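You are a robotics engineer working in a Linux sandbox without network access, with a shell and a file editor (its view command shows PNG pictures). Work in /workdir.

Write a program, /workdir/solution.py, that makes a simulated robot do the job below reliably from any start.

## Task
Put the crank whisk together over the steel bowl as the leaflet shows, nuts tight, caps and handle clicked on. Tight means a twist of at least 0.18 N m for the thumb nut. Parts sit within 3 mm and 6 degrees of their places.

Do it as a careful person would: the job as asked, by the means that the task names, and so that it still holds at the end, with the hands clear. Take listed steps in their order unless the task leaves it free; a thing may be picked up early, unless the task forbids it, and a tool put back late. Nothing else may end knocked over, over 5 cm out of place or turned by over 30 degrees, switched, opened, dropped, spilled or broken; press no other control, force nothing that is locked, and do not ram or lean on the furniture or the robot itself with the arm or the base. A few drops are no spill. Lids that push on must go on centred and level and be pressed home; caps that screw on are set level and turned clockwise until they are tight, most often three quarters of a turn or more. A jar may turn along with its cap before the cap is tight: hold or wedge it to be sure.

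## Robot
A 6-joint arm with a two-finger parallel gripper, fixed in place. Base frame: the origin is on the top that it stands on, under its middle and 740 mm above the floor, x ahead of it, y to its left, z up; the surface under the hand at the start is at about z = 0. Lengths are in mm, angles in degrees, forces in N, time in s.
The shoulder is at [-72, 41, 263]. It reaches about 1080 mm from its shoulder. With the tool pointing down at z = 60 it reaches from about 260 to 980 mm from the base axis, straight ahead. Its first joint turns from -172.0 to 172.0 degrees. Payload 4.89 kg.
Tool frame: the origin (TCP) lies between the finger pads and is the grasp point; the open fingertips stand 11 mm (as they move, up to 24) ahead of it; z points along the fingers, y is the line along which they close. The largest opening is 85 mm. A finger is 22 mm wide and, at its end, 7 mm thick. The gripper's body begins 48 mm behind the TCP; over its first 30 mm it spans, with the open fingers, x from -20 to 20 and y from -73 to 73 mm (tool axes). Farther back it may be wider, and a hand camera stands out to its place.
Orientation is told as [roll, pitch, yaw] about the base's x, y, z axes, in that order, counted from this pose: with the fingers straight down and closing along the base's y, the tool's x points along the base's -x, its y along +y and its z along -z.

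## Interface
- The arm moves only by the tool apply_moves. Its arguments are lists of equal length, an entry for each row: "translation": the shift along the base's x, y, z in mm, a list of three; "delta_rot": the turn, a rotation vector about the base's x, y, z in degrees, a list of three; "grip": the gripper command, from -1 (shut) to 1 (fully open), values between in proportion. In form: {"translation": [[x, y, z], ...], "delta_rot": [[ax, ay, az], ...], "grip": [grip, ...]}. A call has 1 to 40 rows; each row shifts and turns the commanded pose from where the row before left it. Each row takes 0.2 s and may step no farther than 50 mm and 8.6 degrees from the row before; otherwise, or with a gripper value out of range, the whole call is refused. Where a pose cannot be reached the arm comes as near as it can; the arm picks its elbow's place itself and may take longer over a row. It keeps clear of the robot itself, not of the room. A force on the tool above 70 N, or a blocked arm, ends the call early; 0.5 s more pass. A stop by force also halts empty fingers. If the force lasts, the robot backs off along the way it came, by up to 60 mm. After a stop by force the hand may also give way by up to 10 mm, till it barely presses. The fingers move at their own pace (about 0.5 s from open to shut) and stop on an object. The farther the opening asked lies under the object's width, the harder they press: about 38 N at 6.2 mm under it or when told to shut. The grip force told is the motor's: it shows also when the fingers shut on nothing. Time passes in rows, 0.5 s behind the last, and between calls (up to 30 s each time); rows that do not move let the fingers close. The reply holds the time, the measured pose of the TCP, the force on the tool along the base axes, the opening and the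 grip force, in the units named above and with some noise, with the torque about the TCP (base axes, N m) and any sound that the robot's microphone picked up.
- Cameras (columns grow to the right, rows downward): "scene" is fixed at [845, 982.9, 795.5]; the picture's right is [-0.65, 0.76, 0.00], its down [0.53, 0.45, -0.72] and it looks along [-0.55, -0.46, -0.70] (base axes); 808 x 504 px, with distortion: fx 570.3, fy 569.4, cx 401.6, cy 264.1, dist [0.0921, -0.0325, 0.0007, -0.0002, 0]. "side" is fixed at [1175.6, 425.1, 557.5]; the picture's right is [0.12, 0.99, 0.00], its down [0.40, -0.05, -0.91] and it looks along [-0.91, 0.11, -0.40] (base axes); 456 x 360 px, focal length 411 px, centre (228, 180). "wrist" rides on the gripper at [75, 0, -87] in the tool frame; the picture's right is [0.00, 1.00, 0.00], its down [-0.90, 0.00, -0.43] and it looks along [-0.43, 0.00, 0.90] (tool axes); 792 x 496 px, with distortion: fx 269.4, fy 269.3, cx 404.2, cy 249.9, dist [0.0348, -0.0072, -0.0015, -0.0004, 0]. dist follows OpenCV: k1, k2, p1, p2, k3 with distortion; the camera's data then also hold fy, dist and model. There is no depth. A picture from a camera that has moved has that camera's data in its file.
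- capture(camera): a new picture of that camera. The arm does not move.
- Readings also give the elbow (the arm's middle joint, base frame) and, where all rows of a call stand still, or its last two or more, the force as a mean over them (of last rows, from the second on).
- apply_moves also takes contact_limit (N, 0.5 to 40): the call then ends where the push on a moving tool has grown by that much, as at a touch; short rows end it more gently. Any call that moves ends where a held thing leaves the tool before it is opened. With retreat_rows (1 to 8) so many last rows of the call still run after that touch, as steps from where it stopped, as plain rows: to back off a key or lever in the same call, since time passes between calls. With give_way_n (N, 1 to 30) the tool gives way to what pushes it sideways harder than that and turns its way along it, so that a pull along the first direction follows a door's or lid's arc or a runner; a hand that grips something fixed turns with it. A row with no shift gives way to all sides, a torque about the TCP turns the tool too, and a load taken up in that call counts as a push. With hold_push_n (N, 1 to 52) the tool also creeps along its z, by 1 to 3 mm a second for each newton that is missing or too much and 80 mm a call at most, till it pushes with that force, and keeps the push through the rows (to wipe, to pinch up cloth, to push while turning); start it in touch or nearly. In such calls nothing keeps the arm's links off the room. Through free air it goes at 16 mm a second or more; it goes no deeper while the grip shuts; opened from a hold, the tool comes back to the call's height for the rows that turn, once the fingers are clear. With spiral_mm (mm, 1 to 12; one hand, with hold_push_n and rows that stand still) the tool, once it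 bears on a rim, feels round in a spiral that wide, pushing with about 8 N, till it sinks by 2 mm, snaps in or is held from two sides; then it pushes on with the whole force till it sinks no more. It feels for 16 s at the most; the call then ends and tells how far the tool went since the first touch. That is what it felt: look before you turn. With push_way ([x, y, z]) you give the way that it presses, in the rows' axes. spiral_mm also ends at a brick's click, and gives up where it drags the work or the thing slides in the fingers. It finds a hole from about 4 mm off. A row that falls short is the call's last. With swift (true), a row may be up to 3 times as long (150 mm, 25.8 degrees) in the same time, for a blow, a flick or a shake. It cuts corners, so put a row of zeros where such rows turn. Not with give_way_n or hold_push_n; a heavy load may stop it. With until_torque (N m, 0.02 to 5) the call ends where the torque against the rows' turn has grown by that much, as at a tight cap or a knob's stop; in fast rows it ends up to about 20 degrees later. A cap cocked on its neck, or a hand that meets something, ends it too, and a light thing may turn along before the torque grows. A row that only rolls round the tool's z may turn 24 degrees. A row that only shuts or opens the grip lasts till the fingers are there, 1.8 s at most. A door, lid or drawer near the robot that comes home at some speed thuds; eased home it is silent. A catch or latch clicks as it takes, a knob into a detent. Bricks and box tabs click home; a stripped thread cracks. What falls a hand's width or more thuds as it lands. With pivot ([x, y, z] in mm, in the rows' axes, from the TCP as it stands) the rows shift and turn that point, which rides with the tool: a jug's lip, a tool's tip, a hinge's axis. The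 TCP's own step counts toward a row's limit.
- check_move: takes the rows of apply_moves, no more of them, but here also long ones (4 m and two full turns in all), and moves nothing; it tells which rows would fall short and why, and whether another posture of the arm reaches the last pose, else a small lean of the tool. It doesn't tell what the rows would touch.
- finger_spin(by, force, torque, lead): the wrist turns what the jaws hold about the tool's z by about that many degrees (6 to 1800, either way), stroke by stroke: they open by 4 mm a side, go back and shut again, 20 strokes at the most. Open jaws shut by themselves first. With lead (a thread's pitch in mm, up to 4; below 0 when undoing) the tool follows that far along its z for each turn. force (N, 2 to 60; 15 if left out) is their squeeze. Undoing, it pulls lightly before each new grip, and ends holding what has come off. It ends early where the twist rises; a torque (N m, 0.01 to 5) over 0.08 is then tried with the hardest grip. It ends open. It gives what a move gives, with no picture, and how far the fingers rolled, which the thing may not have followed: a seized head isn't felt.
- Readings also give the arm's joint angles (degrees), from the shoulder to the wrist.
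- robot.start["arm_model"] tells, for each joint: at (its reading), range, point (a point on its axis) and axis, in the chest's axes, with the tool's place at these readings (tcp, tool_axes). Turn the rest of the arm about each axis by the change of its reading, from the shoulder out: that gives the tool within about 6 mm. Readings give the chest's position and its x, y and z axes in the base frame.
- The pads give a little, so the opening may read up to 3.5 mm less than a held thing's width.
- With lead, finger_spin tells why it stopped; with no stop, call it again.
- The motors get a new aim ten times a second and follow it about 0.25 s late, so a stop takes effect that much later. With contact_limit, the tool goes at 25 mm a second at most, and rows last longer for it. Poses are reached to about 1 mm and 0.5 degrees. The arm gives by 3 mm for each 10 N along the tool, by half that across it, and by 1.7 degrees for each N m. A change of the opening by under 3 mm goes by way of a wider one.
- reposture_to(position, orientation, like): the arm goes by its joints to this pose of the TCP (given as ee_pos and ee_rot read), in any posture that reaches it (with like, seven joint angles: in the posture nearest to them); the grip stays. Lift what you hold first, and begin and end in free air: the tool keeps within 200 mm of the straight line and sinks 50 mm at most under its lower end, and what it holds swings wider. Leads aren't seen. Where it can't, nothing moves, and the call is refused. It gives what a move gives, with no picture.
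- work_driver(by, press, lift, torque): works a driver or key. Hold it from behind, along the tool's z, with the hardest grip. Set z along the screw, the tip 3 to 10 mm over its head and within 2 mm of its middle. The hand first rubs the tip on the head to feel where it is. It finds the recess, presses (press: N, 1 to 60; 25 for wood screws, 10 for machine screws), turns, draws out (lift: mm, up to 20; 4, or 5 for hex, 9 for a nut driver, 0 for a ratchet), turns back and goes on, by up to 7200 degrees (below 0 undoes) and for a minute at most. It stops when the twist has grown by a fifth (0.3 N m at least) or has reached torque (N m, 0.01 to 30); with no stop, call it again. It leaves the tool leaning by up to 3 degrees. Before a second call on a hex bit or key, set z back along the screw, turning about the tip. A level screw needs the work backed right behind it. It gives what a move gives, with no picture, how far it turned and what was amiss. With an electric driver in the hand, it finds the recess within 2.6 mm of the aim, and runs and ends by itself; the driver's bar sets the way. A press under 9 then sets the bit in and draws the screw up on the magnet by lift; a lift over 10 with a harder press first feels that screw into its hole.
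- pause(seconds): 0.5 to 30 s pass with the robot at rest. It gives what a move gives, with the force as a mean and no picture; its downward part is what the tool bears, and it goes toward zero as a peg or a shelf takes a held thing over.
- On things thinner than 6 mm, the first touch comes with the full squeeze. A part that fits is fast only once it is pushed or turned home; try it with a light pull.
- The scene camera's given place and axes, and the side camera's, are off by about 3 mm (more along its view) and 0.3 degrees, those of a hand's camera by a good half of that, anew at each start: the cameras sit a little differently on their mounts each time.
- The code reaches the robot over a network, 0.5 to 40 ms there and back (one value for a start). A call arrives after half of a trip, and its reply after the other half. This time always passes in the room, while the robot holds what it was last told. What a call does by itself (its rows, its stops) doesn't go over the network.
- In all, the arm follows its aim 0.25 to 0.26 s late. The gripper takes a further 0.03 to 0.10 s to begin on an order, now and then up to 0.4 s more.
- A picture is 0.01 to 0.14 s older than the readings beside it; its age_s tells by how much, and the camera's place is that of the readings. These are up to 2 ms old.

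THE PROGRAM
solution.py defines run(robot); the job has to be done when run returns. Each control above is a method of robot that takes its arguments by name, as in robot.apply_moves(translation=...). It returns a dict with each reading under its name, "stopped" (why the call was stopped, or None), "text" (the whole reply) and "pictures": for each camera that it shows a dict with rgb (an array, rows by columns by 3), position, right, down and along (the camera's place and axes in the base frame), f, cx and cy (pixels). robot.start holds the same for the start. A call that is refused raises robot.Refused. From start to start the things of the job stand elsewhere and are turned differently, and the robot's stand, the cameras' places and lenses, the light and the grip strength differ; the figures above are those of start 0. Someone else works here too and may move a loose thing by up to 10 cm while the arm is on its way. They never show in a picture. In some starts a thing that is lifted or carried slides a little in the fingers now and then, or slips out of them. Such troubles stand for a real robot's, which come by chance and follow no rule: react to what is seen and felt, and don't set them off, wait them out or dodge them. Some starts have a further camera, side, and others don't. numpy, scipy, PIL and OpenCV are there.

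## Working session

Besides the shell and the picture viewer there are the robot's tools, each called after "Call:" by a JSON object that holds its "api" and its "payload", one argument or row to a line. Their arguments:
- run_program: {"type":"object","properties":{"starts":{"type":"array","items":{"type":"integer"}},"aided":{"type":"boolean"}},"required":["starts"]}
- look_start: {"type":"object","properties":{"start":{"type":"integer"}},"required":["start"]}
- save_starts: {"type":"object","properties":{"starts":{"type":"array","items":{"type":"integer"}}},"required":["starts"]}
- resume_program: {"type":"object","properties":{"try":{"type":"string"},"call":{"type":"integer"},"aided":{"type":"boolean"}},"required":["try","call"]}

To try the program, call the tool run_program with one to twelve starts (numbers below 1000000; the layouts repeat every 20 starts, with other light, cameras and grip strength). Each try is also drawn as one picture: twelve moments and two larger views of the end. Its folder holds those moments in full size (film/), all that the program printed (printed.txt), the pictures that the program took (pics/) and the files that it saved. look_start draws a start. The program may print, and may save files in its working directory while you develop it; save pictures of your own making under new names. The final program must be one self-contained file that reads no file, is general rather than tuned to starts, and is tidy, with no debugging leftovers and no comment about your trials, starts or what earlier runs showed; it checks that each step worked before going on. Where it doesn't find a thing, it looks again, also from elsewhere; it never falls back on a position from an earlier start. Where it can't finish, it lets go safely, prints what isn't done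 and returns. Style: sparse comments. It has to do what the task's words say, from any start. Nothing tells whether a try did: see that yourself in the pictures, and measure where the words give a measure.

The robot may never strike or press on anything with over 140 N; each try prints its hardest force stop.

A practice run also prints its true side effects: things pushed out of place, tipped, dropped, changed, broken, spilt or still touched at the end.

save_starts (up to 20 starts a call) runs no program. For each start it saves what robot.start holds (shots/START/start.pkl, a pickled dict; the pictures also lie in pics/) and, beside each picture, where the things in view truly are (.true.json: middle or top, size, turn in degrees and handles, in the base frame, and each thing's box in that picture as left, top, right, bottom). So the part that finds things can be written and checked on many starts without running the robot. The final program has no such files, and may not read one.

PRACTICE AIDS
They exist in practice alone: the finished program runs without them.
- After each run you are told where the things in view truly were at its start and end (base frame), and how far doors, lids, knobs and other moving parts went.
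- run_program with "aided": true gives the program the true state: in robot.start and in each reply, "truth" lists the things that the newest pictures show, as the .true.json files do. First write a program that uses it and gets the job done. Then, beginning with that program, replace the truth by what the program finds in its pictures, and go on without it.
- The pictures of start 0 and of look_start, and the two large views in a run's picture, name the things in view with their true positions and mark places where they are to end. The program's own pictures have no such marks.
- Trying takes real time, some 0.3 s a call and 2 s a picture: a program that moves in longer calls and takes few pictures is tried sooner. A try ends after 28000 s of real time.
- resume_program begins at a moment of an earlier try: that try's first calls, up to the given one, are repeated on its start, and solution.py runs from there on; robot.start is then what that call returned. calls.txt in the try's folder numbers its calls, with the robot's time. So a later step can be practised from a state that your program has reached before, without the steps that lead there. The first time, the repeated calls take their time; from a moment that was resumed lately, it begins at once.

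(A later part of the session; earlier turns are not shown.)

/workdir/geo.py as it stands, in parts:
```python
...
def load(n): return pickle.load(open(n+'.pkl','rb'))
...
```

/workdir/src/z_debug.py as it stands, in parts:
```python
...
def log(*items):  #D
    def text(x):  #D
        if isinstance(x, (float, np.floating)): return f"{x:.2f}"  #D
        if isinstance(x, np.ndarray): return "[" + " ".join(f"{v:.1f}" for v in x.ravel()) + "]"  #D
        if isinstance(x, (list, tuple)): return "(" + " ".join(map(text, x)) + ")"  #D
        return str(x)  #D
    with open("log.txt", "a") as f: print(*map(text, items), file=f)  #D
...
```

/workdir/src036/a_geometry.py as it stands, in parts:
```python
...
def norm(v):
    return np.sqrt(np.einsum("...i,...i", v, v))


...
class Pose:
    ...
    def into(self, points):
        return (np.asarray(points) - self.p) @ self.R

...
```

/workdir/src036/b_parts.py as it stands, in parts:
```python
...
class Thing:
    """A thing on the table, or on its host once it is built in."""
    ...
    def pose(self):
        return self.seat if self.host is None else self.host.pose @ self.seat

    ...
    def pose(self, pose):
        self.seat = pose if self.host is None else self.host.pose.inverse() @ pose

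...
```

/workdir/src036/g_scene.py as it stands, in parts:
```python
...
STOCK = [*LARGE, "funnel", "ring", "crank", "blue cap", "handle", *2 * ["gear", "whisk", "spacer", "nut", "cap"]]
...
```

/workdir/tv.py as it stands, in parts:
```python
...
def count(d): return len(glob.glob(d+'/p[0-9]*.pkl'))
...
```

View /workdir/v/a.png

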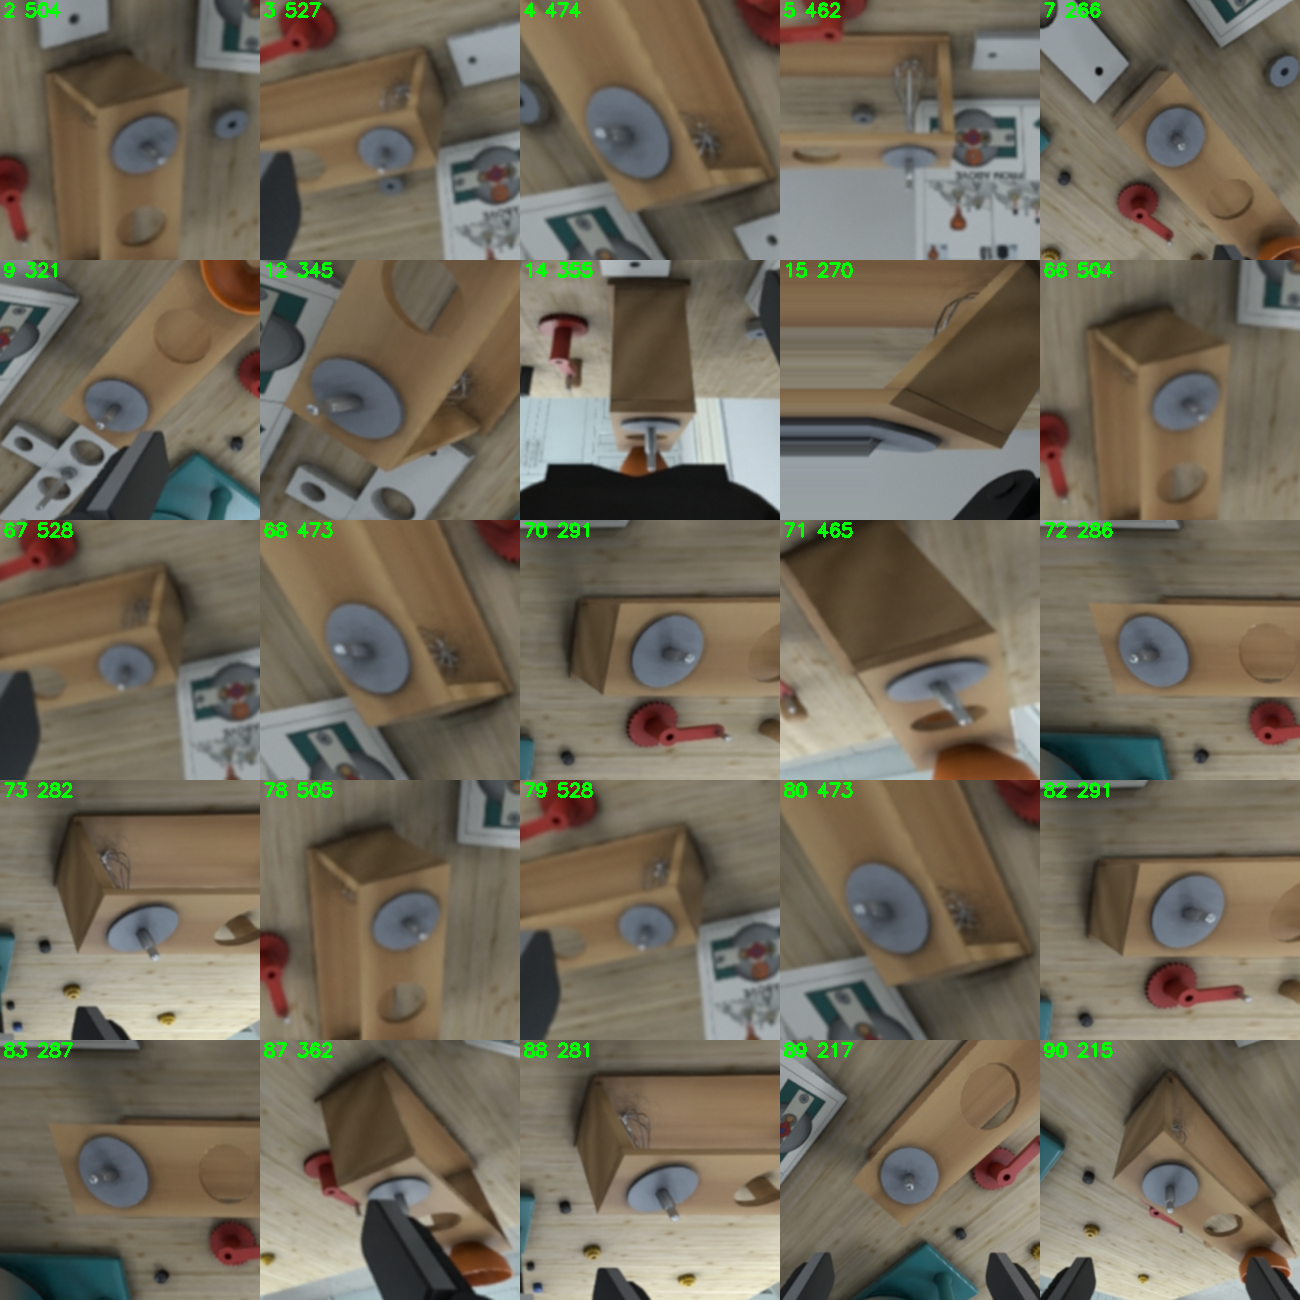

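```bash
cd /workdir && cat src/b_parts.py; cat truth.py; python3 - <<'E'
import pickle
L=pickle.load(open('layouts.pkl','rb'))
print(type(L), len(L)); 
k=list(L)[0] if isinstance(L,dict) else 0
print(L[k] if len(str(L[k]))<3000 else str(L[k])[:3000])
E
```

```text
# ---------------------------------------------------------------- the parts and the hand

POST, SPINDLE, TAB, CRANK_ARM = 128.0, 42.0, 64.0, 50.0


def turned(*sections, hole=0.0, dome=0.0):
    """A round part from its sections (radius, bottom, top), with a hole in its top or a dome on it."""
    rods, top = [rod(*section) for section in sections], sections[-1][2]
    edges = [rim(r, z, face) for r, low, high in sections for z, face in ((low, -1), (high, 1))]
    if dome:
        return Shape([*rods, rod(3, top, top + dome)], edges, rods, rods)
    return Shape(rods, [*edges, rim(hole, top, hole=True)], rods)


def both(make):
    return [item for side in (-1, 1) for item in make(side)]


STAND_RODS = both(lambda s: [rod(11, 30, 93, s * POST), rod(4, 93, 158, s * POST)])
CRANK_SOLIDS = [rod(29, 0, 10), box((0, 56.5), (-7, 7), (37, 45)), rod(10.6, 10, 45), rod(3, 45, 63, CRANK_ARM)]
LEVER = Shape(CRANK_SOLIDS, [rim(2.8, 62.5, x=CRANK_ARM), *[
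    edge for z, face in ((45, 1), (37, -1)) for edge in (
        np.roll(rim(6.8, z, face, CRANK_ARM), 7, 0)[:14],
        *both(lambda s: [ridge([10, 7 * s, z], [50, 7 * s, z], face * Z, s * Y, 1.5)]))]], CRANK_SOLIDS[3:])
RACK_ENDS = both(lambda s: [box((s * 119 - 5, s * 119 + 5), (-33, 33), (8, 104))])
SHEET = Pose(ZERO, turn(59.5 * X))
SHAPES = {
    "stand": Shape(
        [box((-155, 155), (-70, 70), (0, 18)), rod(63, 18, 23), *both(lambda s: [rod(15, 18, 30, s * POST)]), *STAND_RODS],
        [top_ridges((-154.5, 154.5), (-69.5, 69.5), 16.5), *both(lambda s: [rim(11, 93, x=s * POST)])], STAND_RODS),
    "ring": Shape([rod(56, 0, 11)], [rim(56, 11), rim(56, 0, -1), rim(44, 11, hole=True)], [rod(56, 0, 11)]),
    "bowl": Shape([rod(44, 0, 12), rod(75, 12, 30), rod(88, 30, 55), rod(100, 55, 103)], [rim(101, 102)],
                  cover=[rod(62, 12, 30), rod(80, 30, 55), rod(88, 55, 80), rod(94, 80, 102)]),
    "spacer": turned((11, 0, 40), hole=4.5),
    "bridge": Shape(
        [box((-147, 147), (-29, 29), (0, 12)), box((-20, 20), (29, 84), (0, 12)), rod(9, 12, 16), rod(4, 16, 73)],
        [top_ridges((-147, 147), (-29, 29), 12), top_ridges((-20, 20), (28, 84), 12), rim(11.5, 12, y=TAB, hole=True),
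         *both(lambda s: [rim(5, 12, x=s * POST, hole=True), rim(21.25, 12, x=s * SPINDLE, hole=True)])]),
    "nut": turned((9, 0, 4), (14.7, 4, 16), hole=4.4),
    "whisk": Shape([rod(17.5, -99, -72), rod(11, -72, -55), rod(4.5, -55, -12), rod(20.5, -12, 0), rod(25, 0, 4), rod(4, 4, 32)],
                   [rim(25, 0, -1), rim(25, 4), rim(20.5, -8, -1), rim(16.5, -12, -1)],
                   [rod(25, 0, 4), rod(20.5, -8, 0), rod(2.6, -28, -12), rod(3.6, -39, -28), rod(3.7, 4, 22), rod(3, 22, 32)],
                   [rod(2.6, -39, -12), rod(16.5, -12, -8), rod(20.5, -8, 0), rod(25, 0, 4), rod(3, 4, 32)]),
    "gear": turned((14.3, 0, 10), (9, 10, 18), hole=4.1),
    "cap": turned((8, 0, 12.2), dome=2.2),
    "funnel": Shape([rod(11, 0, 28), rod(19, 28, 38), rod(25, 38, 46), rod(29, 46, 63)], [rim(29, 63), rim(10.5, 0, -1)],
                    [rod(29, 52, 63), rod(10.8, 2, 22)], [rod(10.5, 0, 28), rod(14, 28, 38), rod(20, 38, 51), rod(29, 51, 63)]),
    "crank": Shape(CRANK_SOLIDS, [rim(29, 10), rim(29, 0, -1), rim(10.6, 45), rim(4.5, 45, hole=True), LEVER.edges], CRANK_SOLIDS[2:]),
    "handle": turned((11, 0, 19), (11.7, 19, 33.5), dome=4.5),
    "blue cap": turned((10.5, 0, 14.2), dome=2.8),
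    "rack": Shape([box((-124, 124), (-33, 33), (104, 112)), box((-124, 124), (-40, 40), (0, 8)), *RACK_ENDS],
                  [top_ridges((-124, 124), (-33, 33), 112), top_ridges((-124, 124), (-40, 40), 8)]),
    "leaflet": Shape([box((-218, 218), (0, 308), (-10, 8)).moved(SHEET), box((-218, 218), (0, 195), (0, 3))]),
}


class Thing:
    """A thing on the table, or on its host once it is built in."""

    def __init__(self, kind, pose, score=1.0):
        self.kind, self.shape, self.score = kind, SHAPES[kind], score
        self.host, self.seat, self.fell = None, pose, False

    @property
    def pose(self):
        return self.seat if self.host is None else self.host.pose @ self.seat

    @pose.setter
    def pose(self, pose):
        self.seat = pose if self.host is None else self.host.pose.inverse() @ pose

    def hand_over(self, host):
        pose, self.host = self.pose, host
        self.pose = pose

    @property
    def skin(self):
        return self.pose.out(skin_of(self.kind))

    @property
    def solids(self):
        return [solid.moved(self.pose) for solid in self.shape.solids]

    @property
    def cover(self):
        return [solid.moved(self.pose) for solid in self.shape.cover]


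@functools.lru_cache(maxsize=None)
def skin_of(kind):
    return np.vstack([solid.skin(5 if solid.half.max() < 35 else 14) for solid in SHAPES[kind].solids])


def tip_ahead(width):
    return np.sqrt(57.15 ** 2 - (width / 2 - 6) ** 2) - 32.85


def finger_solids(width):
    tip, half = tip_ahead(width), width / 2
    return both(lambda s: [box((-11, 11), sorted((s * half, s * (half + 8))), (tip - 9, tip)),
                           box((-11, 11), sorted((s * half, s * (half + 13))), (tip - 38, tip - 9))])


def knuckle_solids(width):
    tip, half = tip_ahead(width), width / 2
    return [box((-20, 20), (-63 - 0.14 * width, 63 + 0.14 * width), (-95, -52)),
            *both(lambda s: [box((-14, 14), sorted((s * half, s * (half + 23))), (tip - 46, tip - 35)),
                             box((-19.5, 19.5), sorted((s * 0.5 * half, s * (0.75 * half + 43))), (-52, tip - 44))])]


HOUSING = [rod(39, -150, -86), box((-58, -30), (-18, 18), (-126, -82)), box((30, 70), (-17, 17), (-124, -89)),
           box((66, 100), (-17, 17), (-119, -82))]


@functools.lru_cache(maxsize=None)
def hand_skin(width):
    """Points on the fingers, and on the rest of the hand."""
    return (np.vstack([solid.skin(6) for solid in finger_solids(width)]),
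            np.vstack([solid.skin(13) for solid in knuckle_solids(width) + HOUSING]))
import json,glob
def truth(i):
    out=[]
    for f in sorted(glob.glob(f'/workdir/shots/{i}/pics/*.true.json')):
        for t in json.load(open(f))['things']:
            if not any(o['name']==t['name'] and o['centre']==t['centre'] for o in out): out.append(t)
    return out
<class 'dict'> 20
{'F': (array([ 38.69314337, 505.63576149,   0.        ]), array([[ 0.70850565, -0.70570514,  0.        ],
       [ 0.70570514,  0.70850565,  0.        ],
       [ 0.        ,  0.        ,  1.        ]])), 'side': np.float64(-1.0), 'things': [('stand', array([ -15.98417394, -131.51666548,    0.        ]), array([[-0.31963493, -0.94754077,  0.        ],
       [ 0.94754077, -0.31963493,  0.        ],
       [ 0.        ,  0.        ,  1.        ]])), ('bridge', array([ -16.86611422, -131.85720079,  133.        ]), array([[ 0.31873403,  0.94784419,  0.        ],
       [-0.94784419,  0.31873403,  0.        ],
       [ 0.        ,  0.        ,  1.        ]])), ('leaflet', array([ -0.98815918, 226.0324707 ,   0.        ]), array([[1.00000000e+00, 4.76785798e-18, 0.00000000e+00],
       [4.76785798e-18, 1.00000000e+00, 0.00000000e+00],
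       [0.00000000e+00, 0.00000000e+00, 1.00000000e+00]])), ('rack', array([317.4647656 , 125.69429323,   0.        ]), array([[ 0.99999693, -0.00247776,  0.        ],
       [ 0.00247776,  0.99999693,  0.        ],
       [ 0.        ,  0.        ,  1.        ]])), ('bowl', array([ -14.99729217, -131.5249812 ,   18.        ]), array([[ 0.19695842, -0.98041184,  0.        ],
       [ 0.98041184,  0.19695842,  0.        ],
       [ 0.        ,  0.        ,  1.        ]])), ('funnel', array([399.53932675, 125.9058622 ,  84.        ]), array([[1.00000000e+00, 4.76785798e-18, 0.00000000e+00],
       [4.76785798e-18, 1.00000000e+00, 0.00000000e+00],
       [0.00000000e+00, 0.00000000e+00, 1.00000000e+00]])), ('ring', array([ -15.55660764, -131.51020593,   18.        ]), array([[ 0.19695842, -0.98041184,  0.        ],
       [ 0.98041184,  0.19695842,  0.        ],
       [ 0.        ,  0.        ,  1.        ]])), ('crank', array([328.76717471, 228.54923496,   0.        ]), array([[ 0.98416564,  0.1772512 ,  0.        ],
       [-0.1772512 ,  0.98416564,  0.        ],
       [ 0.        ,  0.        ,  1.        ]])), ('blue cap', array([4.67789384e+02, 4.34939098e-01, 0.00000000e+00]), array([[1.00000000e+00, 4.76785798e-18, 0.00000000e+00],
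       [4.76785798e-18, 1.00000000e+00, 0.00000000e+00],
       [0.00000000e+00, 0.00000000e+00, 1.00000000e+00]])), ('handle', array([ 415.57280314, -168.23953812,    0.        ]), array([[1.00000000e+00, 4.76785798e-18, 0.00000000e+00],
       [4.76785798e-18, 1.00000000e+00, 0.00000000e+00],
       [0.00000000e+00, 0.00000000e+00, 1.00000000e+00]])), ('gear', array([515.71700322, -89.85930185,   0.        ]), array([[1.00000000e+00, 4.76785798e-18, 0.00000000e+00],
       [4.76785798e-18, 1.00000000e+00, 0.00000000e+00],
       [0.00000000e+00, 0.00000000e+00, 1.00000000e+00]])), ('gear', array([458.79454194, 196.52914413,   0.        ]), array([[1.00000000e+00, 4.76785798e-18, 0.00000000e+00],
       [4.76785798e-18, 1.00000000e+00, 0.00000000e+00],
       [0.00000000e+00, 0.00000000e+00, 1.00000000e+00]])), ('whisk', array([-30.25294366, -92.04774465, 145.        ]), array([[ 0.4784
```

```bash
cd /workdir && cat > t92.py <<'E'
from rv import *
# whisks & funnel relative to the rack after each survey
for d in sorted(glob.glob('/workdir/runs/03[1-7]_start*'),key=lambda d:int(d.split('start')[-1])%20):
    try: L=open(d+'/log.txt').read().split('== ring')[0]
    except: continue
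    n=max(int(l.split()[1]) for l in L.splitlines() if l.strip().startswith('pic '))+1
    try: st=pickle.load(open(f'{d}/p{n:03d}.pkl','rb'))['state']
    except Exception as e: print(d,'nopic'); continue
    T=[Thing(k,Pose(a,R)) for k,a,R,h in st['things']]
    rack=[t for t in T if t.kind=='rack']
    miss=[k for k in set(STOCK) if sum(t.kind==k for t in T)<STOCK.count(k)]
    s=d.split('/')[-1]+' L%d '%(int(d.split('start')[-1])%20)
    C=[l.split('] ') for l in L.splitlines() if 'candidate whisk' in l]
    for t in T:
        if t.kind in('whisk','funnel') and rack:
            q=rack[0].pose.into(t.pose.p)
            sc=[c[1] for c in C if norm(np.array(c[0].split('[')[1].split(),float)-t.pose.p)<6] if t.kind=='whisk' else ''
            s+=f"| {t.kind[0]} {np.round(q).astype(int).tolist()} t{t.pose.tilt:.0f} {sc[-1][-9:] if sc else ''}"
    print(s,miss)
E
python3 t92.py
```

```text
031_start40 L0 | f [82, 0, 84] t0 | w [-72, -244, 25] t85 0.61 0.51 ['whisk']
034_start0 L0 | f [79, 0, 84] t0 | w [-76, -243, 25] t85 0.68 0.58| w [149, 4, 95] t16 0.48 0.51 []
035_start80 L0 | f [79, 0, 84] t0 | w [-75, -244, 25] t85 0.64 0.67| w [149, 4, 95] t18 0.46 0.70 []
035_start60 L0 | f [79, 0, 84] t0 | w [-75, -244, 25] t85 0.64 0.60| w [149, 3, 95] t18 0.53 0.57 []
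031_start41 L1 | f [81, 0, 84] t0 | w [116, -158, 25] t85 0.65 0.64| w [63, -227, 25] t85 0.56 0.69 []
037_start81 L1 | f [79, 0, 84] t0 | w [114, -158, 25] t85 0.66 0.59| w [60, -228, 25] t85 0.58 0.63 []
035_start61 L1 | f [-79, 0, 84] t0 | w [-114, 158, 26] t84 0.68 0.63| w [-60, 227, 26] t85 0.58 0.60 []
032_start1 L1 | f [-81, 0, 84] t0 | w [-116, 158, 25] t85 0.70 0.65| w [-62, 227, 25] t85 0.59 0.67 []
034_start1 L1 | f [-80, 0, 84] t0 | w [-116, 158, 25] t85 0.68 0.64| w [-61, 227, 26] t85 0.56 0.68 []
031_start42 L2 | f [-79, 2, 84] t0 | w [172, 89, 25] t85 0.64 0.59| w [-83, 17, 32] t79 0.45 0.63 []
034_start2 L2 | f [-81, 0, 84] t0 | w [170, 89, 25] t85 0.61 0.56| w [-86, 16, 31] t79 0.45 0.64 []
037_start82 L2 | f [-78, 0, 84] t0 | w [171, 89, 25] t85 0.63 0.50| w [-85, 16, 31] t80  []
032_start2 L2 | f [-79, 0, 84] t0 | w [170, 88, 25] t85 0.60 0.52| w [-86, 15, 29] t79 0.42 0.53 []
035_start62 L2 | f [-80, 0, 84] t0 | w [169, 89, 25] t85 0.58 0.62| w [-85, 16, 31] t80 0.42 0.64 []
037_start83 L3 | f [-80, 0, 84] t0 | w [-162, 46, 25] t85 0.70 0.49| w [-206, 183, 25] t85 0.67 0.57 []
031_start43 L3 | f [-80, 0, 84] t0 | w [-162, 46, 25] t85 0.63 0.65| w [-206, 183, 25] t85 0.62 0.64 []
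035_start63 L3 | f [-80, 0, 84] t0 | w [-161, 45, 25] t85 0.69 0.52| w [-204, 183, 26] t84 0.67 0.56 []
032_start3 L3 | f [-81, 0, 84] t0 | w [-206, 183, 25] t85 0.62 0.69| w [-162, 46, 25] t85 0.62 0.63 []
032_start4 L4 | f [-80, 0, 84] t0 | w [16, -183, 25] t85 0.63 0.55| w [180, 370, 25] t85 0.58 0.60 []
037_start84 L4 | f [-79, 1, 84] t0 | w [182, 370, 25] t85 0.59 0.61| w [17, -183, 25] t85 0.39 0.19 []
036_start64 L4 | f [-79, 0, 84] t0 | w [18, -183, 25] t85 0.65 0.56| w [182, 370, 25] t85 0.63 0.59 ['cap']
034_start4 L4 | f [-79, 0, 84] t0 | w [182, 370, 25] t85 0.69 0.55| w [17, -183, 25] t85 0.64 0.57 []
031_start44 L4 | f [-79, 0, 84] t0 | w [182, 370, 25] t85 0.62 0.55| w [18, -183, 25] t85 0.61 0.55 []
031_start45 L5 | f [-81, 0, 84] t0 | w [-193, 154, 25] t85 0.64 0.68| w [6, 325, 25] t85 0.59 0.64 []
037_start85 L5 | f [-80, -1, 84] t0 | w [-193, 155, 25] t85 0.69 0.60| w [6, 325, 25] t85 0.60 0.55 []
035_start65 L5 | f [-80, 0, 84] t0 | w [-192, 154, 25] t85 0.68 0.57| w [6, 326, 25] t85 0.47 0.25 []
032_start5 L5 | f [-81, 0, 84] t0 | w [-193, 154, 25] t85 0.58 0.71| w [6, 326, 25] t85 0.53 0.65 []
031_start46 L6 | f [-81, 0, 84] t0 | w [51, 324, 25] t85 0.64 0.50| w [57, -43, 96] t18 0.46 0.52 []
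034_start6 L6 | f [-79, -1, 84] t0 | w [53, 324, 25] t85 0.67 0.62| w [59, -41, 95] t6 0.43 0.43 []
032_start6 L6 | f [-80, -1, 84] t0 | w [52, 324, 25] t85 0.65 0.59| w [58, -43, 96] t17 0.48 0.65 []
037_start86 L6 | f [-80, 0, 84] t0 | w [52, 324, 25] t85 0.67 0.62| w [58, -43, 96] t18 0.43 0.69 []
036_start66 L6 | f [-80, 0, 84] t0 | w [52, 324, 25] t85 0.64 0.61| w [58, -43, 96] t18 0.39 0.57 []
037_start87 L7 | f [-82, 0, 84] t0 | w [-208, -78, 25] t85 0.62 0.53| w [-88, -45, 31] t81 0.52 0.53 []
031_start47 L7 | f [-80, 0, 84] t0 | w [-208, -78, 25] t85 0.57 0.65| w [-88, -47, 31] t79 0.49 0.56 []
036_start67 L7 | f [-81, -2, 84] t0 | w [-208, -79, 25] t85 0.59 0.54| w [-88, -47, 31] t81 0.55 0.58 []
034_start7 L7 | f [-80, -1, 84] t0 | w [-208, -78, 25] t85 0.53 0.66| w [-89, -46, 31] t80 0.32 0.21 []
032_start7 L7 | f [-79, 0, 84] t0 | w [-206, -79, 25] t85 0.38 0.36| w [-86, -45, 32] t79 0.51 0.47 []
031_start48 L8 | f [-67, 0, 84] t0 | w [-111, 220, 25] t84 0.69 0.56| w [98, 0, 112] t0 0.41 0.70 []
037_start88 L8 | f [81, 0, 84] t0 | w [124, -219, 25] t85 0.66 0.55 ['whisk']
035_start68 L8 | f [80, 0, 84] t0 | w [124, -220, 25] t85 0.63 0.59| w [-84, 0, 112] t0 0.36 0.69 []
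031_start49 L9 | f [80, 1, 84] t0 | w [-18, -175, 25] t85 0.61 0.64| w [54, 89, 25] t85 0.51 0.63 []
032_start9 L9 | f [-79, 0, 84] t0 | w [19, 175, 25] t85 0.61 0.58| w [-53, -89, 25] t85 0.54 0.53 []
037_start89 L9 | f [-81, 0, 84] t0 | w [17, 175, 25] t85 0.65 0.65| w [-55, -89, 25] t85 0.61 0.72 []
035_start69 L9 | f [-80, 1, 84] t0 | w [18, 176, 25] t85 0.64 0.66| w [-54, -88, 25] t85 0.58 0.62 []
033_start50 L10 | f [-80, 0, 84] t0 | w [-133, 88, 25] t85 0.60 0.62| w [-23, 269, 25] t85 0.60 0.63 []
036_start70 L10 | f [81, 1, 84] t0 | w [22, -270, 25] t85 0.60 0.60| w [133, -89, 25] t85 0.58 0.60 []
033_start51 L11 | f [79, 0, 84] t0 | w [-128, -321, 25] t85 0.66 0.49| w [129, -73, 25] t85 0.57 0.45 []
036_start71 L11 | f [-80, 1, 84] t0 | w [-131, 73, 25] t85 0.61 0.53| w [126, 320, 26] t85 0.60 0.58 []
033_start52 L12 | f [-80, -1, 84] t0 | w [66, 365, 25] t85 0.62 0.73 ['whisk']
035_start72 L12 | f [-81, -1, 84] t0 | w [64, 365, 25] t85 0.65 0.71| w [103, -62, 25] t85 0.52 0.61 []
036_start73 L13 | f [-80, 0, 84] t0 | w [-165, 139, 25] t85 0.54 0.54| w [68, -142, 25] t85 0.59 0.53 []
033_start53 L13 | f [-80, -1, 84] t0 | w [-165, 139, 25] t85 0.60 0.72| w [69, -142, 25] t85 0.46 0.71 []
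034_start53 L13 | f [-81, 0, 84] t0 | w [-165, 139, 25] t85 0.56 0.68| w [68, -142, 25] t85 0.42 0.63 []
033_start54 L14 | f [79, 0, 84] t0 | w [-107, -339, 25] t85 0.72 0.62| w [163, -198, 25] t85 0.64 0.60 []
036_start74 L14 | f [81, -1, 84] t0 | w [-106, -339, 25] t85 0.70 0.66| w [165, -199, 25] t85 0.67 0.58 []
034_start55 L15 | f [-81, -1, 84] t0 | w [-107, 121, 25] t85 0.61 0.55| w [-241, 142, 25] t85 0.60 0.60 []
033_start55 L15 | f [-80, 0, 84] t0 | w [-107, 122, 25] t85 0.62 0.54| w [-241, 144, 25] t85 0.58 0.57 []
036_start75 L15 | f [81, 0, 84] t0 | w [107, -121, 25] t85 0.62 0.54| w [241, -143, 25] t85 0.62 0.55 []
036_start76 L16 | f [80, 0, 84] t0 | w [126, -123, 25] t85 0.66 0.60| w [-67, -46, 92] t27 0.43 0.64 []
033_start56 L16 | f [80, -1, 84] t0 | w [126, -124, 25] t85 0.62 0.50| w [134, -470, 25] t85 0.71 0.54 []
035_start77 L17 | f [79, 0, 84] t0 | w [-92, -492, 25] t85 0.53 0.58| w [89, -47, 31] t81 0.52 0.66 []
034_start57 L17 | f [79, 1, 84] t0 | w [-91, -492, 25] t85 0.63 0.58| w [90, -46, 30] t82 0.53 0.71 []
033_start57 L17 | f [80, 0, 84] t0 | w [-91, -492, 26] t86 0.59 0.53| w [90, -47, 31] t81 0.50 0.70 []
037_start78 L18 | f [-79, 0, 84] t0 | w [-41, 144, 25] t85 0.64 0.61| w [-71, 257, 25] t85 0.63 0.60 []
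033_start58 L18 | f [-79, 0, 84] t0 | w [-49, 147, 25] t85 0.58 0.57| w [-71, 256, 25] t85 0.66 0.59 []
034_start58 L18 | f [-79, 0, 84] t0 | w [-48, 148, 25] t85 0.59 0.60| w [-71, 256, 25] t85 0.66 0.58 []
036_start79 L19 | f [79, 0, 84] t0 | w [12, -144, 25] t85 0.66 0.72| w [124, -110, 25] t85 0.57 0.70 []
033_start59 L19 | f [79, 0, 84] t0 | w [13, -144, 25] t85 0.63 0.65| w [125, -110, 25] t85 0.59 0.66 []
```

```bash
cd /workdir; grep -l "identify\|best_match" t*.py survey*.py; ls runs/037_start88/pics | head -20; cat dev.py; cat src/c_vision.py | head -120
```

```text
t14.py
t17.py
t48.py
t51.py
t76.py
t9.py
survey1.py
000_scene.json
000_scene.png
000_side.json
000_side.png
000_wrist.json
000_wrist.png
005_wrist.json
005_wrist.png
008_wrist.json
008_wrist.png
012_wrist.json
012_wrist.png
015_wrist.json
015_wrist.png
016_side.json
016_side.png
017_scene.json
017_scene.png
021_wrist.json
021_wrist.png
import glob,pickle,sys,os
for _f in sorted(glob.glob('/workdir/src/*.py')): exec(compile(open(_f).read(),_f,'exec'))
np.set_printoptions(precision=2,suppress=True,linewidth=170)
def nominal():
    s,c=np.sin(np.radians(25.46)),np.cos(np.radians(25.46))
    return Pose([75,0,-87],np.c_[[0,1,0],[-c,0,-s],[-s,0,c]])
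def loadview(n,mount):
    p=pickle.load(open(n if n.endswith('.pkl') else n+'.pkl','rb'))
    return View(p,Pose(p['ee_pos'],Rotation.from_euler('xyz',p['ee_rot'],degrees=True).as_matrix()@DOWN),p.get('grip') or 85,mount)
def overlay(view,items,scale=3,pad=25,solids=(),creases=False,size=None):
    tr=[Trace(view,sh,pose,solids,3,creases) for sh,pose in items]
    px=np.vstack([t.pixel for t in tr])
    if not len(px): px=view.project(items[0][1].p)[None]
    H,W=view.rgb.shape[:2]
    lo=np.clip(px.min(0)-pad,0,[W-9,H-9]).astype(int); hi=np.clip(px.max(0)+pad,lo+8,[W,H]).astype(int)
    if size: scale=min(size/(hi-lo).max(),8)
    im=cv2.resize(view.rgb[lo[1]:hi[1],lo[0]:hi[0],::-1].copy(),None,fx=scale,fy=scale,interpolation=cv2.INTER_CUBIC)
    for q in px: cv2.circle(im,tuple(np.rint(((q-lo+.5)*scale-.5)*8).astype(int).tolist()),8,(255,0,255),-1,cv2.LINE_AA,3)
    return im
def sheet(ims,cols,name='/workdir/v/a.png'):
    H=max(i.shape[0] for i in ims);W=max(i.shape[1] for i in ims)
    out=np.zeros((H*-(-len(ims)//cols),W*cols,3),np.uint8)
    for k,i in enumerate(ims): out[k//cols*H:k//cols*H+i.shape[0],k%cols*W:k%cols*W+i.shape[1]]=i
    cv2.imwrite(name,out)
def mount1():
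    return Pose([74.05,0.19,-87.74],turn([0.03,-0.03,-0.15])@nominal().R)
def pview(view,o,u,v,w,h,s,st=10):
    o,u,v=map(lambda a:np.asarray(a,float),(o,u,v))
    A,B=np.meshgrid((np.arange(int(w*s))+.5)/s-w/2,h/2-(np.arange(int(h*s))+.5)/s)
    uv=view.project(o+A[...,None]*u+B[...,None]*v).astype(np.float32)
    im=cv2.remap(view.rgb,uv[...,0],uv[...,1],cv2.INTER_CUBIC)[...,::-1].copy()
    import geo
    return geo.grid(im,w,h,s,st)
def tri(views,uvs):
    A=np.zeros((3,3)); b=np.zeros(3)
    for v,uv in zip(views,uvs):
        d=v.rays(np.array([uv],float))[0]; M=np.eye(3)-np.outer(d,d); A+=M; b+=M@v.camera.p
    return np.linalg.solve(A,b)
from truth import truth as _truth
KIND={'whisk stand':'stand','bowl ring':'ring','footed steel bowl':'bowl','gear bridge':'bridge','spacer':'spacer','wire whisk':'whisk','small gear':'gear','crank gear':'crank','sugar funnel':'funnel','thumb nut':'nut','spindle cap':'cap','axle cap':'blue cap','crank knob':'handle'}
def truth_poses(T):
    out=[]
    for t in T:
        k=KIND.get(t['name'],t['name']); c=np.array(t['centre'],float); P=upright([c[0],c[1],t['foot_top_z'][0]],t['yaw'])
        if k=='bridge': P=P.shifted(-27.5*P.R[:,1])
        if k=='crank': P=P.shifted(-14.5*P.R[:,0])
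        if k=='whisk': P=upright(c)
        out.append((k,P))
    return out
def loadsv(d):
    D=pickle.load(open(d+'/sv.pkl','rb'))
    for k in 'VBK':
        out=[]
        for x in D[k]: v=View.__new__(View); v.__dict__.update(x); out.append(v)
        D[k]=out
    return D


# ---------------------------------------------------------------- pictures

class View:
    """A picture with its camera; a hand camera's place follows from the tool's pose and the mount."""

    def __init__(self, picture, tool=None, width=0.0, mount=None):
        self.rgb = np.ascontiguousarray(picture["rgb"])
        self.focal = np.array([picture["f"], picture.get("fy", picture["f"])])
        self.centre = np.array([picture["cx"], picture["cy"]])
        self.dist = np.array(picture.get("dist", np.zeros(5)), float)
        self.fixed = Pose(picture["position"], np.c_[picture["right"], picture["down"], picture["along"]])
        self.tool, self.mount, self.width, self.labels = tool, mount, width, None

    @property
    def hand(self):
        return [] if self.tool is None else [solid.moved(self.tool) for solid in finger_solids(self.width) + knuckle_solids(self.width)]

    @property
    def camera(self):
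        return self.fixed if self.tool is None else self.tool @ self.mount

    def project(self, points, camera=None):
        c = (camera or self.camera).into(points)
        x, y = (np.clip(c[..., i] / np.maximum(c[..., 2], 1e-3), -1.9, 1.9) for i in (0, 1))
        k1, k2, p1, p2 = self.dist[:4]
        r2 = x * x + y * y
        gain = 1 + k1 * r2 + k2 * r2 * r2
        return self.centre + self.focal * np.stack([x * gain + 2 * p1 * x * y + p2 * (r2 + 2 * x * x),
                                                    y * gain + p1 * (r2 + 2 * y * y) + 2 * p2 * x * y], -1)

    def rays(self, pixels):
        pixels = np.asarray(pixels, float)
        plain = cv2.undistortPoints(((pixels - self.centre) / self.focal).reshape(-1, 1, 2), np.eye(3), self.dist)
        return unit(np.c_[plain[:, 0], np.ones(len(plain))] @ self.camera.R.T).reshape(*pixels.shape[:-1], 3)

    def shows(self, points, solids=(), border=3):
        uv = self.project(points)
        inside = ((uv > border) & (uv < np.array(self.rgb.shape[1::-1]) - 1 - border)).all(-1)
        return inside & ~hidden_by([*self.hand, *solids], points, self.camera.p)

    def contrast(self):
        """Brightness and two stretched colour differences."""
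        mix = np.array([[0.3, 0.5, 0.2], [1.0, -1.0, 0.0], [0.3, 0.3, -0.6]], np.float32)
        return cv2.transform(self.rgb.astype(np.float32), mix)


def sample(image, pixels):
    grid = np.asarray(pixels, np.float32).reshape(-1, 2)
    padded = np.pad(grid, ((0, -len(grid) % 512), (0, 0))).reshape(-1, 512, 2)
    if not len(grid):
        return np.zeros((*np.shape(pixels)[:-1], *image.shape[2:]), np.float32)
    values = cv2.remap(image, padded, None, cv2.INTER_LINEAR, borderMode=cv2.BORDER_REPLICATE)
    return values.reshape(-1, *image.shape[2:])[:len(grid)].reshape(*np.shape(pixels)[:-1], *image.shape[2:])


class Trace:
    """A shape's outline in one view, with the picture's edge strength across each of its samples."""
    STEP = 0.5

    def __init__(self, view, shape, pose, solids, reach, creases=False):
        place, tangent, out = shape.outline(pose.into(view.camera.p), creases)
        own = [solid.moved(pose) for solid in shape.cover]
        seen = view.shows(pose.out(place + 0.8 * out), [*own, *solids])
        self.view, self.place, self.share = view, place[seen], seen.mean() if len(seen) else 0.0
        points = pose.out(self.place)
        self.pixel = view.project(points)
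        ahead = unit(view.project(points + 0.1 * tangent[seen] @ pose.R.T) - self.pixel)
        normal = ahead[:, ::-1] * [1, -1]
        outward = view.project(points + 0.1 * out[seen] @ pose.R.T) - self.pixel
        self.normal = normal * np.where((normal * outward).sum(1) < 0, -1, 1)[:, None]
        self.offsets = np.arange(-reach - 1, reach + 1.01, self.STEP)
        across = self.pixel[:, None] + self.offsets[:, None] * self.normal[:, None]
        image = view.contrast()
        profile = sum(sample(image, across + s * ahead[:, None]) for s in (-1, 0, 1)) / 3
        self.strength = norm(ndimage.gaussian_filter1d(profile, 1.3, axis=1, order=1, mode="nearest")) / self.STEP

    def shift(self, pose, camera=None):
        """How far the samples lie outside their first places, in pixels, at another pose."""
        return ((self.view.project(pose.out(self.place), camera) - self.pixel) * self.normal).sum(-1)

    def slopes(self, pose, ways):
        return 20 * np.array([self.shift(pose.nudged(0.05 * way)) for way in ways]).T

    def score(self, shifts):
        index = np.clip(np.rint((shifts - self.offsets[0]) / self.STEP).astype(int), 0, len(self.offsets) - 1)
        s = self.strength[np.arange(len(self.place)), index]
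        return (s / (s + 8)).sum(-1)

    def nearest_edges(self, spread):
        """The offset of the likeliest edge at each sample, and its weight."""
        s = self.strength
        peak = (s[:, 1:-1] >= s[:, :-2]) & (s[:, 1:-1] > s[:, 2:])
        worth = peak * np.sqrt(s[:, 1:-1]) * np.exp(-0.5 * (self.offsets[1:-1] / spread) ** 2)
        rows, best = np.arange(len(s)), worth.argmax(1) + 1
        a, b, c = s[rows, best - 1], s[rows, best], s[rows, best + 1]
        fine = np.clip(0.5 * (a - c) / np.minimum(a - 2 * b + c, -1e-6), -1, 1)
        return self.offsets[best] + fine * self.STEP, peak.any(1) * b ** 2 / (b ** 2 + 16)


def robust_step(jacobian, offsets, weights, scale, prior, gone=0.0):
    step = np.zeros(jacobian.shape[1])
    for width in (4 * scale, 2 * scale, scale, scale):
        w = weights / (1 + ((offsets - jacobian @ step) / width) ** 2) ** 2
        step = np.linalg.solve(jacobian.T @ (w[:, None] * jacobian) + np.diag(prior), jacobian.T @ (w * offsets) - prior * gone)
    return step


SLIDE = np.eye(6)[:2]
SLIDE_TURN = np.eye(6)[[0, 1, 5]]
TURN = np.eye(6)[[5]]
SHIFT = np.eye(6)[:3]
FREE = np.eye(6)


def slides(*directions):
    return np.c_[np.array(directions), np.zeros((len(directions), 3))]
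```

```bash
cd /workdir && cat t76.py; cat t51.py; grep -n "def hidden_by" -A22 src/a_geometry.py; grep -n "class Solid" -A60 src/a_geometry.py | head -90; cat runs/037_start88/pics/017_scene.json | head -c 900; ls runs/031_start40/pics | head -30
```

```text
from sc import *
import dev
dev.log=lambda *a:print(*[np.round(x,2) if isinstance(x,(float,np.ndarray,np.floating)) else x for x in a])
d='runs/033_start57'
for n in (130,137,144,151,158,165,172):
    sc,v=scene_at(d,n); f=sc.all('funnel')[0]
    views=[pic(d,k) for k in (n,n+1,n+2)]
    sc.look_at=lambda *a:views
    print(n,f.pose.p.round(),round(f.pose.tilt),sc.examine(f))
# the search that precedes it
for n in (134,141,148,155,162):
    sc,v=scene_at(d,n); views=[pic(d,k) for k in (n,n+1,n+2)]
    S=Search(views,Pose(np.array([783.,-73,0])),(230,230),sc.things)
    t,s=sc.best_match(S,'funnel',True); print(n,'best',t.pose.p.round(),round(t.pose.tilt),round(s,2))
from sc import *
import time
sc,v=scene_at(rundir('4'),107); J=Job.__new__(Job); J.scene=sc; J.barred=[]
t=[t for t in sc.all('nut') if t.host is None][0]; t.fell=True
print(t.pose.p,t.pose.tilt)
C=Clearance(sc.solids(t),45)
print('here',strain_to_right(C,t.pose))
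t0=time.time(); spots=free_spots(sc,t,90,0); print(time.time()-t0)
print([(s.p.round().tolist(),round(bearing(s.axis)),round(strain_to_right(C,s),2)) for s in spots])
pl=J.plan_to_move([t]); print(pl.cost,angle_between(pl.grip.tool.axis,-Z))
for s in spots[:3]:
    t.pose=s.shifted(-10*Z); pl=J.plan_to_move([t]); print(pl.cost,angle_between(pl.grip.tool.axis,-Z), len(placings(sc,t,pl.grip.tool,pl.grip.width+10,free_spots(sc,t,0,0),0,0,2)))
print('whisk')
sc,v=scene_at(rundir('16'),150); J.scene=sc
t=[t for t in sc.all('whisk') if t.host is None][0]
t.pose=Pose(flat(t.pose.p)+22*Z,resting('whisk',129,bearing(t.pose.axis)).R)
views=[pic(rundir('16'),n) for n in (147,148,149)]
from dev import Search
for q in views: print(sc.refine(t,[q],8),t.pose.p,t.pose.tilt)
pl=J.plan_to_move([t]); print(pl.cost,angle_between(pl.grip.tool.axis,-Z),pl.grip.width)
br=sc.all('bridge')[0]
print(J.plan_to_build(t,br.pose@Pose([SPINDLE,0,12])))
sc.things.remove(t); sc.fallen['whisk']=t.pose.axis
S=Search(views,Pose(flat(t.pose.p)),(250,250),sc.things)
import dev; dev.log=print
b,sure=sc.best_match(S,'whisk',True); print(b.pose.p,b.pose.tilt,sure)
192:def hidden_by(solids, points, eye):
193-    hidden = np.zeros(np.shape(points)[:-1], bool)
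194-    for solid in solids:
195-        hidden |= solid.hides(points, eye)
196-    return hidden
197-
198-
199-def rim(radius, z, face=1, x=0.0, y=0.0, hole=False):
200-    """Edge samples of a circle: place, tangent and the normals of the two faces that meet there."""
201-    out = circle(int(np.clip(4 * radius, 24, 120)))
202-    return np.stack([radius * out + [x, y, z], np.cross(Z, out), face * Z + 0 * out, -out if hole else out], 1)
203-
204-
205-def ridge(a, b, first, second, gap=3.0):
206-    a, b = np.array(a, float), np.array(b, float)
207-    count = int(np.clip(norm(b - a) / gap, 4, 50))
208-    return np.array([[a + (b - a) * (i + 0.5) / count, unit(b - a), first, second] for i in range(count)])
209-
210-
211-def top_ridges(x, y, z):
212-    return np.vstack([ridge([x[0], v, z], [x[1], v, z], Z, s * Y) for v, s in zip(y, (-1, 1))]
213-                     + [ridge([u, y[0], z], [u, y[1], z], Z, s * X) for u, s in zip(x, (-1, 1))])
214-
124:class Solid:
125-    """A box, or a cylinder along its z, given by its half sizes."""
126-
127-    def __init__(self, pose, half, round_):
128-        self.pose, self.half, self.round = pose, np.array(half, float), round_
129-
130-    def moved(self, pose):
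131-        return Solid(pose @ self.pose, self.half, self.round)
132-
133-    def hides(self, points, eye):
134-        o = self.pose.into(eye)
135-        d = self.pose.into(points) - o + 1e-9
136-        t = np.sort([(-self.half - o) / d, (self.half - o) / d], axis=0)
137-        enter, leave = t[0].max(-1), t[1].min(-1)
138-        if self.round:
139-            a, b = (d[..., :2] ** 2).sum(-1), d[..., :2] @ o[:2]
140-            root = np.sqrt(np.maximum(b * b - a * (o[:2] @ o[:2] - self.half[0] ** 2), 0))
141-            enter, leave = np.maximum(enter, (-b - root) / a), np.minimum(leave, (-b + root) / a)
142-        return (enter < leave) & (enter < 1) & (leave > 0)
143-
144-    def skin(self, gap):
145-        """Points over the surface, no farther apart than gap."""
146-        x, y, z = (np.linspace(-h, h, int(np.ceil(2 * h / gap)) + 1) for h in self.half)
147-        if self.round:
148-            r = self.half[0]
149-            rings = [(r, h) for h in z] + [(q, h) for q in np.arange(r - gap, 0, -gap) for h in z[[0, -1]]]
150-            points = np.vstack([q * circle(max(6, int(6.3 * q / gap) + 1)) + h * Z for q, h in rings])
151-        else:
152-            points = np.array(list(itertools.product(x, y, z)))
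153-            points = points[(np.abs(points) > self.half - 1e-6).any(1)]
154-        return self.pose.out(points)
155-
156-
157-def circle(count):
158-    a = (np.arange(count) + 0.5) * 2 * np.pi / count
159-    return np.c_[np.cos(a), np.sin(a), np.zeros(count)]
160-
161-
162-def box(x, y, z):
163-    low, high = np.array([x, y, z], float).T
164-    return Solid(Pose((low + high) / 2), (high - low) / 2, False)
165-
166-
167-def rod(radius, z0, z1, x=0.0, y=0.0):
168-    return Solid(Pose([x, y, (z0 + z1) / 2]), [radius, radius, (z1 - z0) / 2], True)
169-
170-
171-class Obstacles:
172-    def __init__(self, solids):
173-        self.axes = np.float32([solid.pose.R.T for solid in solids]).reshape(-1, 3, 3)
174-        self.centres = self.axes @ np.float32([solid.pose.p for solid in solids]).reshape(-1, 3, 1)
175-        self.halves = np.float32([solid.half for solid in solids]).reshape(-1, 3, 1)
176-        self.round = np.array([solid.round for solid in solids], bool)
177-
178-    def distances(self, points, which=slice(None)):
179-        q, round_ = np.abs(self.axes[which] @ np.float32(points).T - self.centres[which]), self.round[which]
180-        q[round_, 0] = np.sqrt(q[round_, 0] ** 2 + q[round_, 1] ** 2)
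181-        q[round_, 1] = -1e3
182-        q -= self.halves[which]
183-        return np.sqrt((np.maximum(q, 0) ** 2).sum(1)) + np.minimum(q.max(1), 0)
184-
{"position": [964.8, -248.1, 866.7], "right": [0.7341, 0.679, 0.0], "down": [0.5348, -0.5781, -0.6163], "along": [-0.4185, 0.4524, -0.7875], "f": 541.6, "cx": 401.6, "cy": 264.1, "fy": 540.7, "dist": [0.0921, -0.0325, 0.0007, -0.0002, 0], "model": "radial", "age_s": 0.02}ls: cannot access 'runs/031_start40/pics': No such file or directory
```

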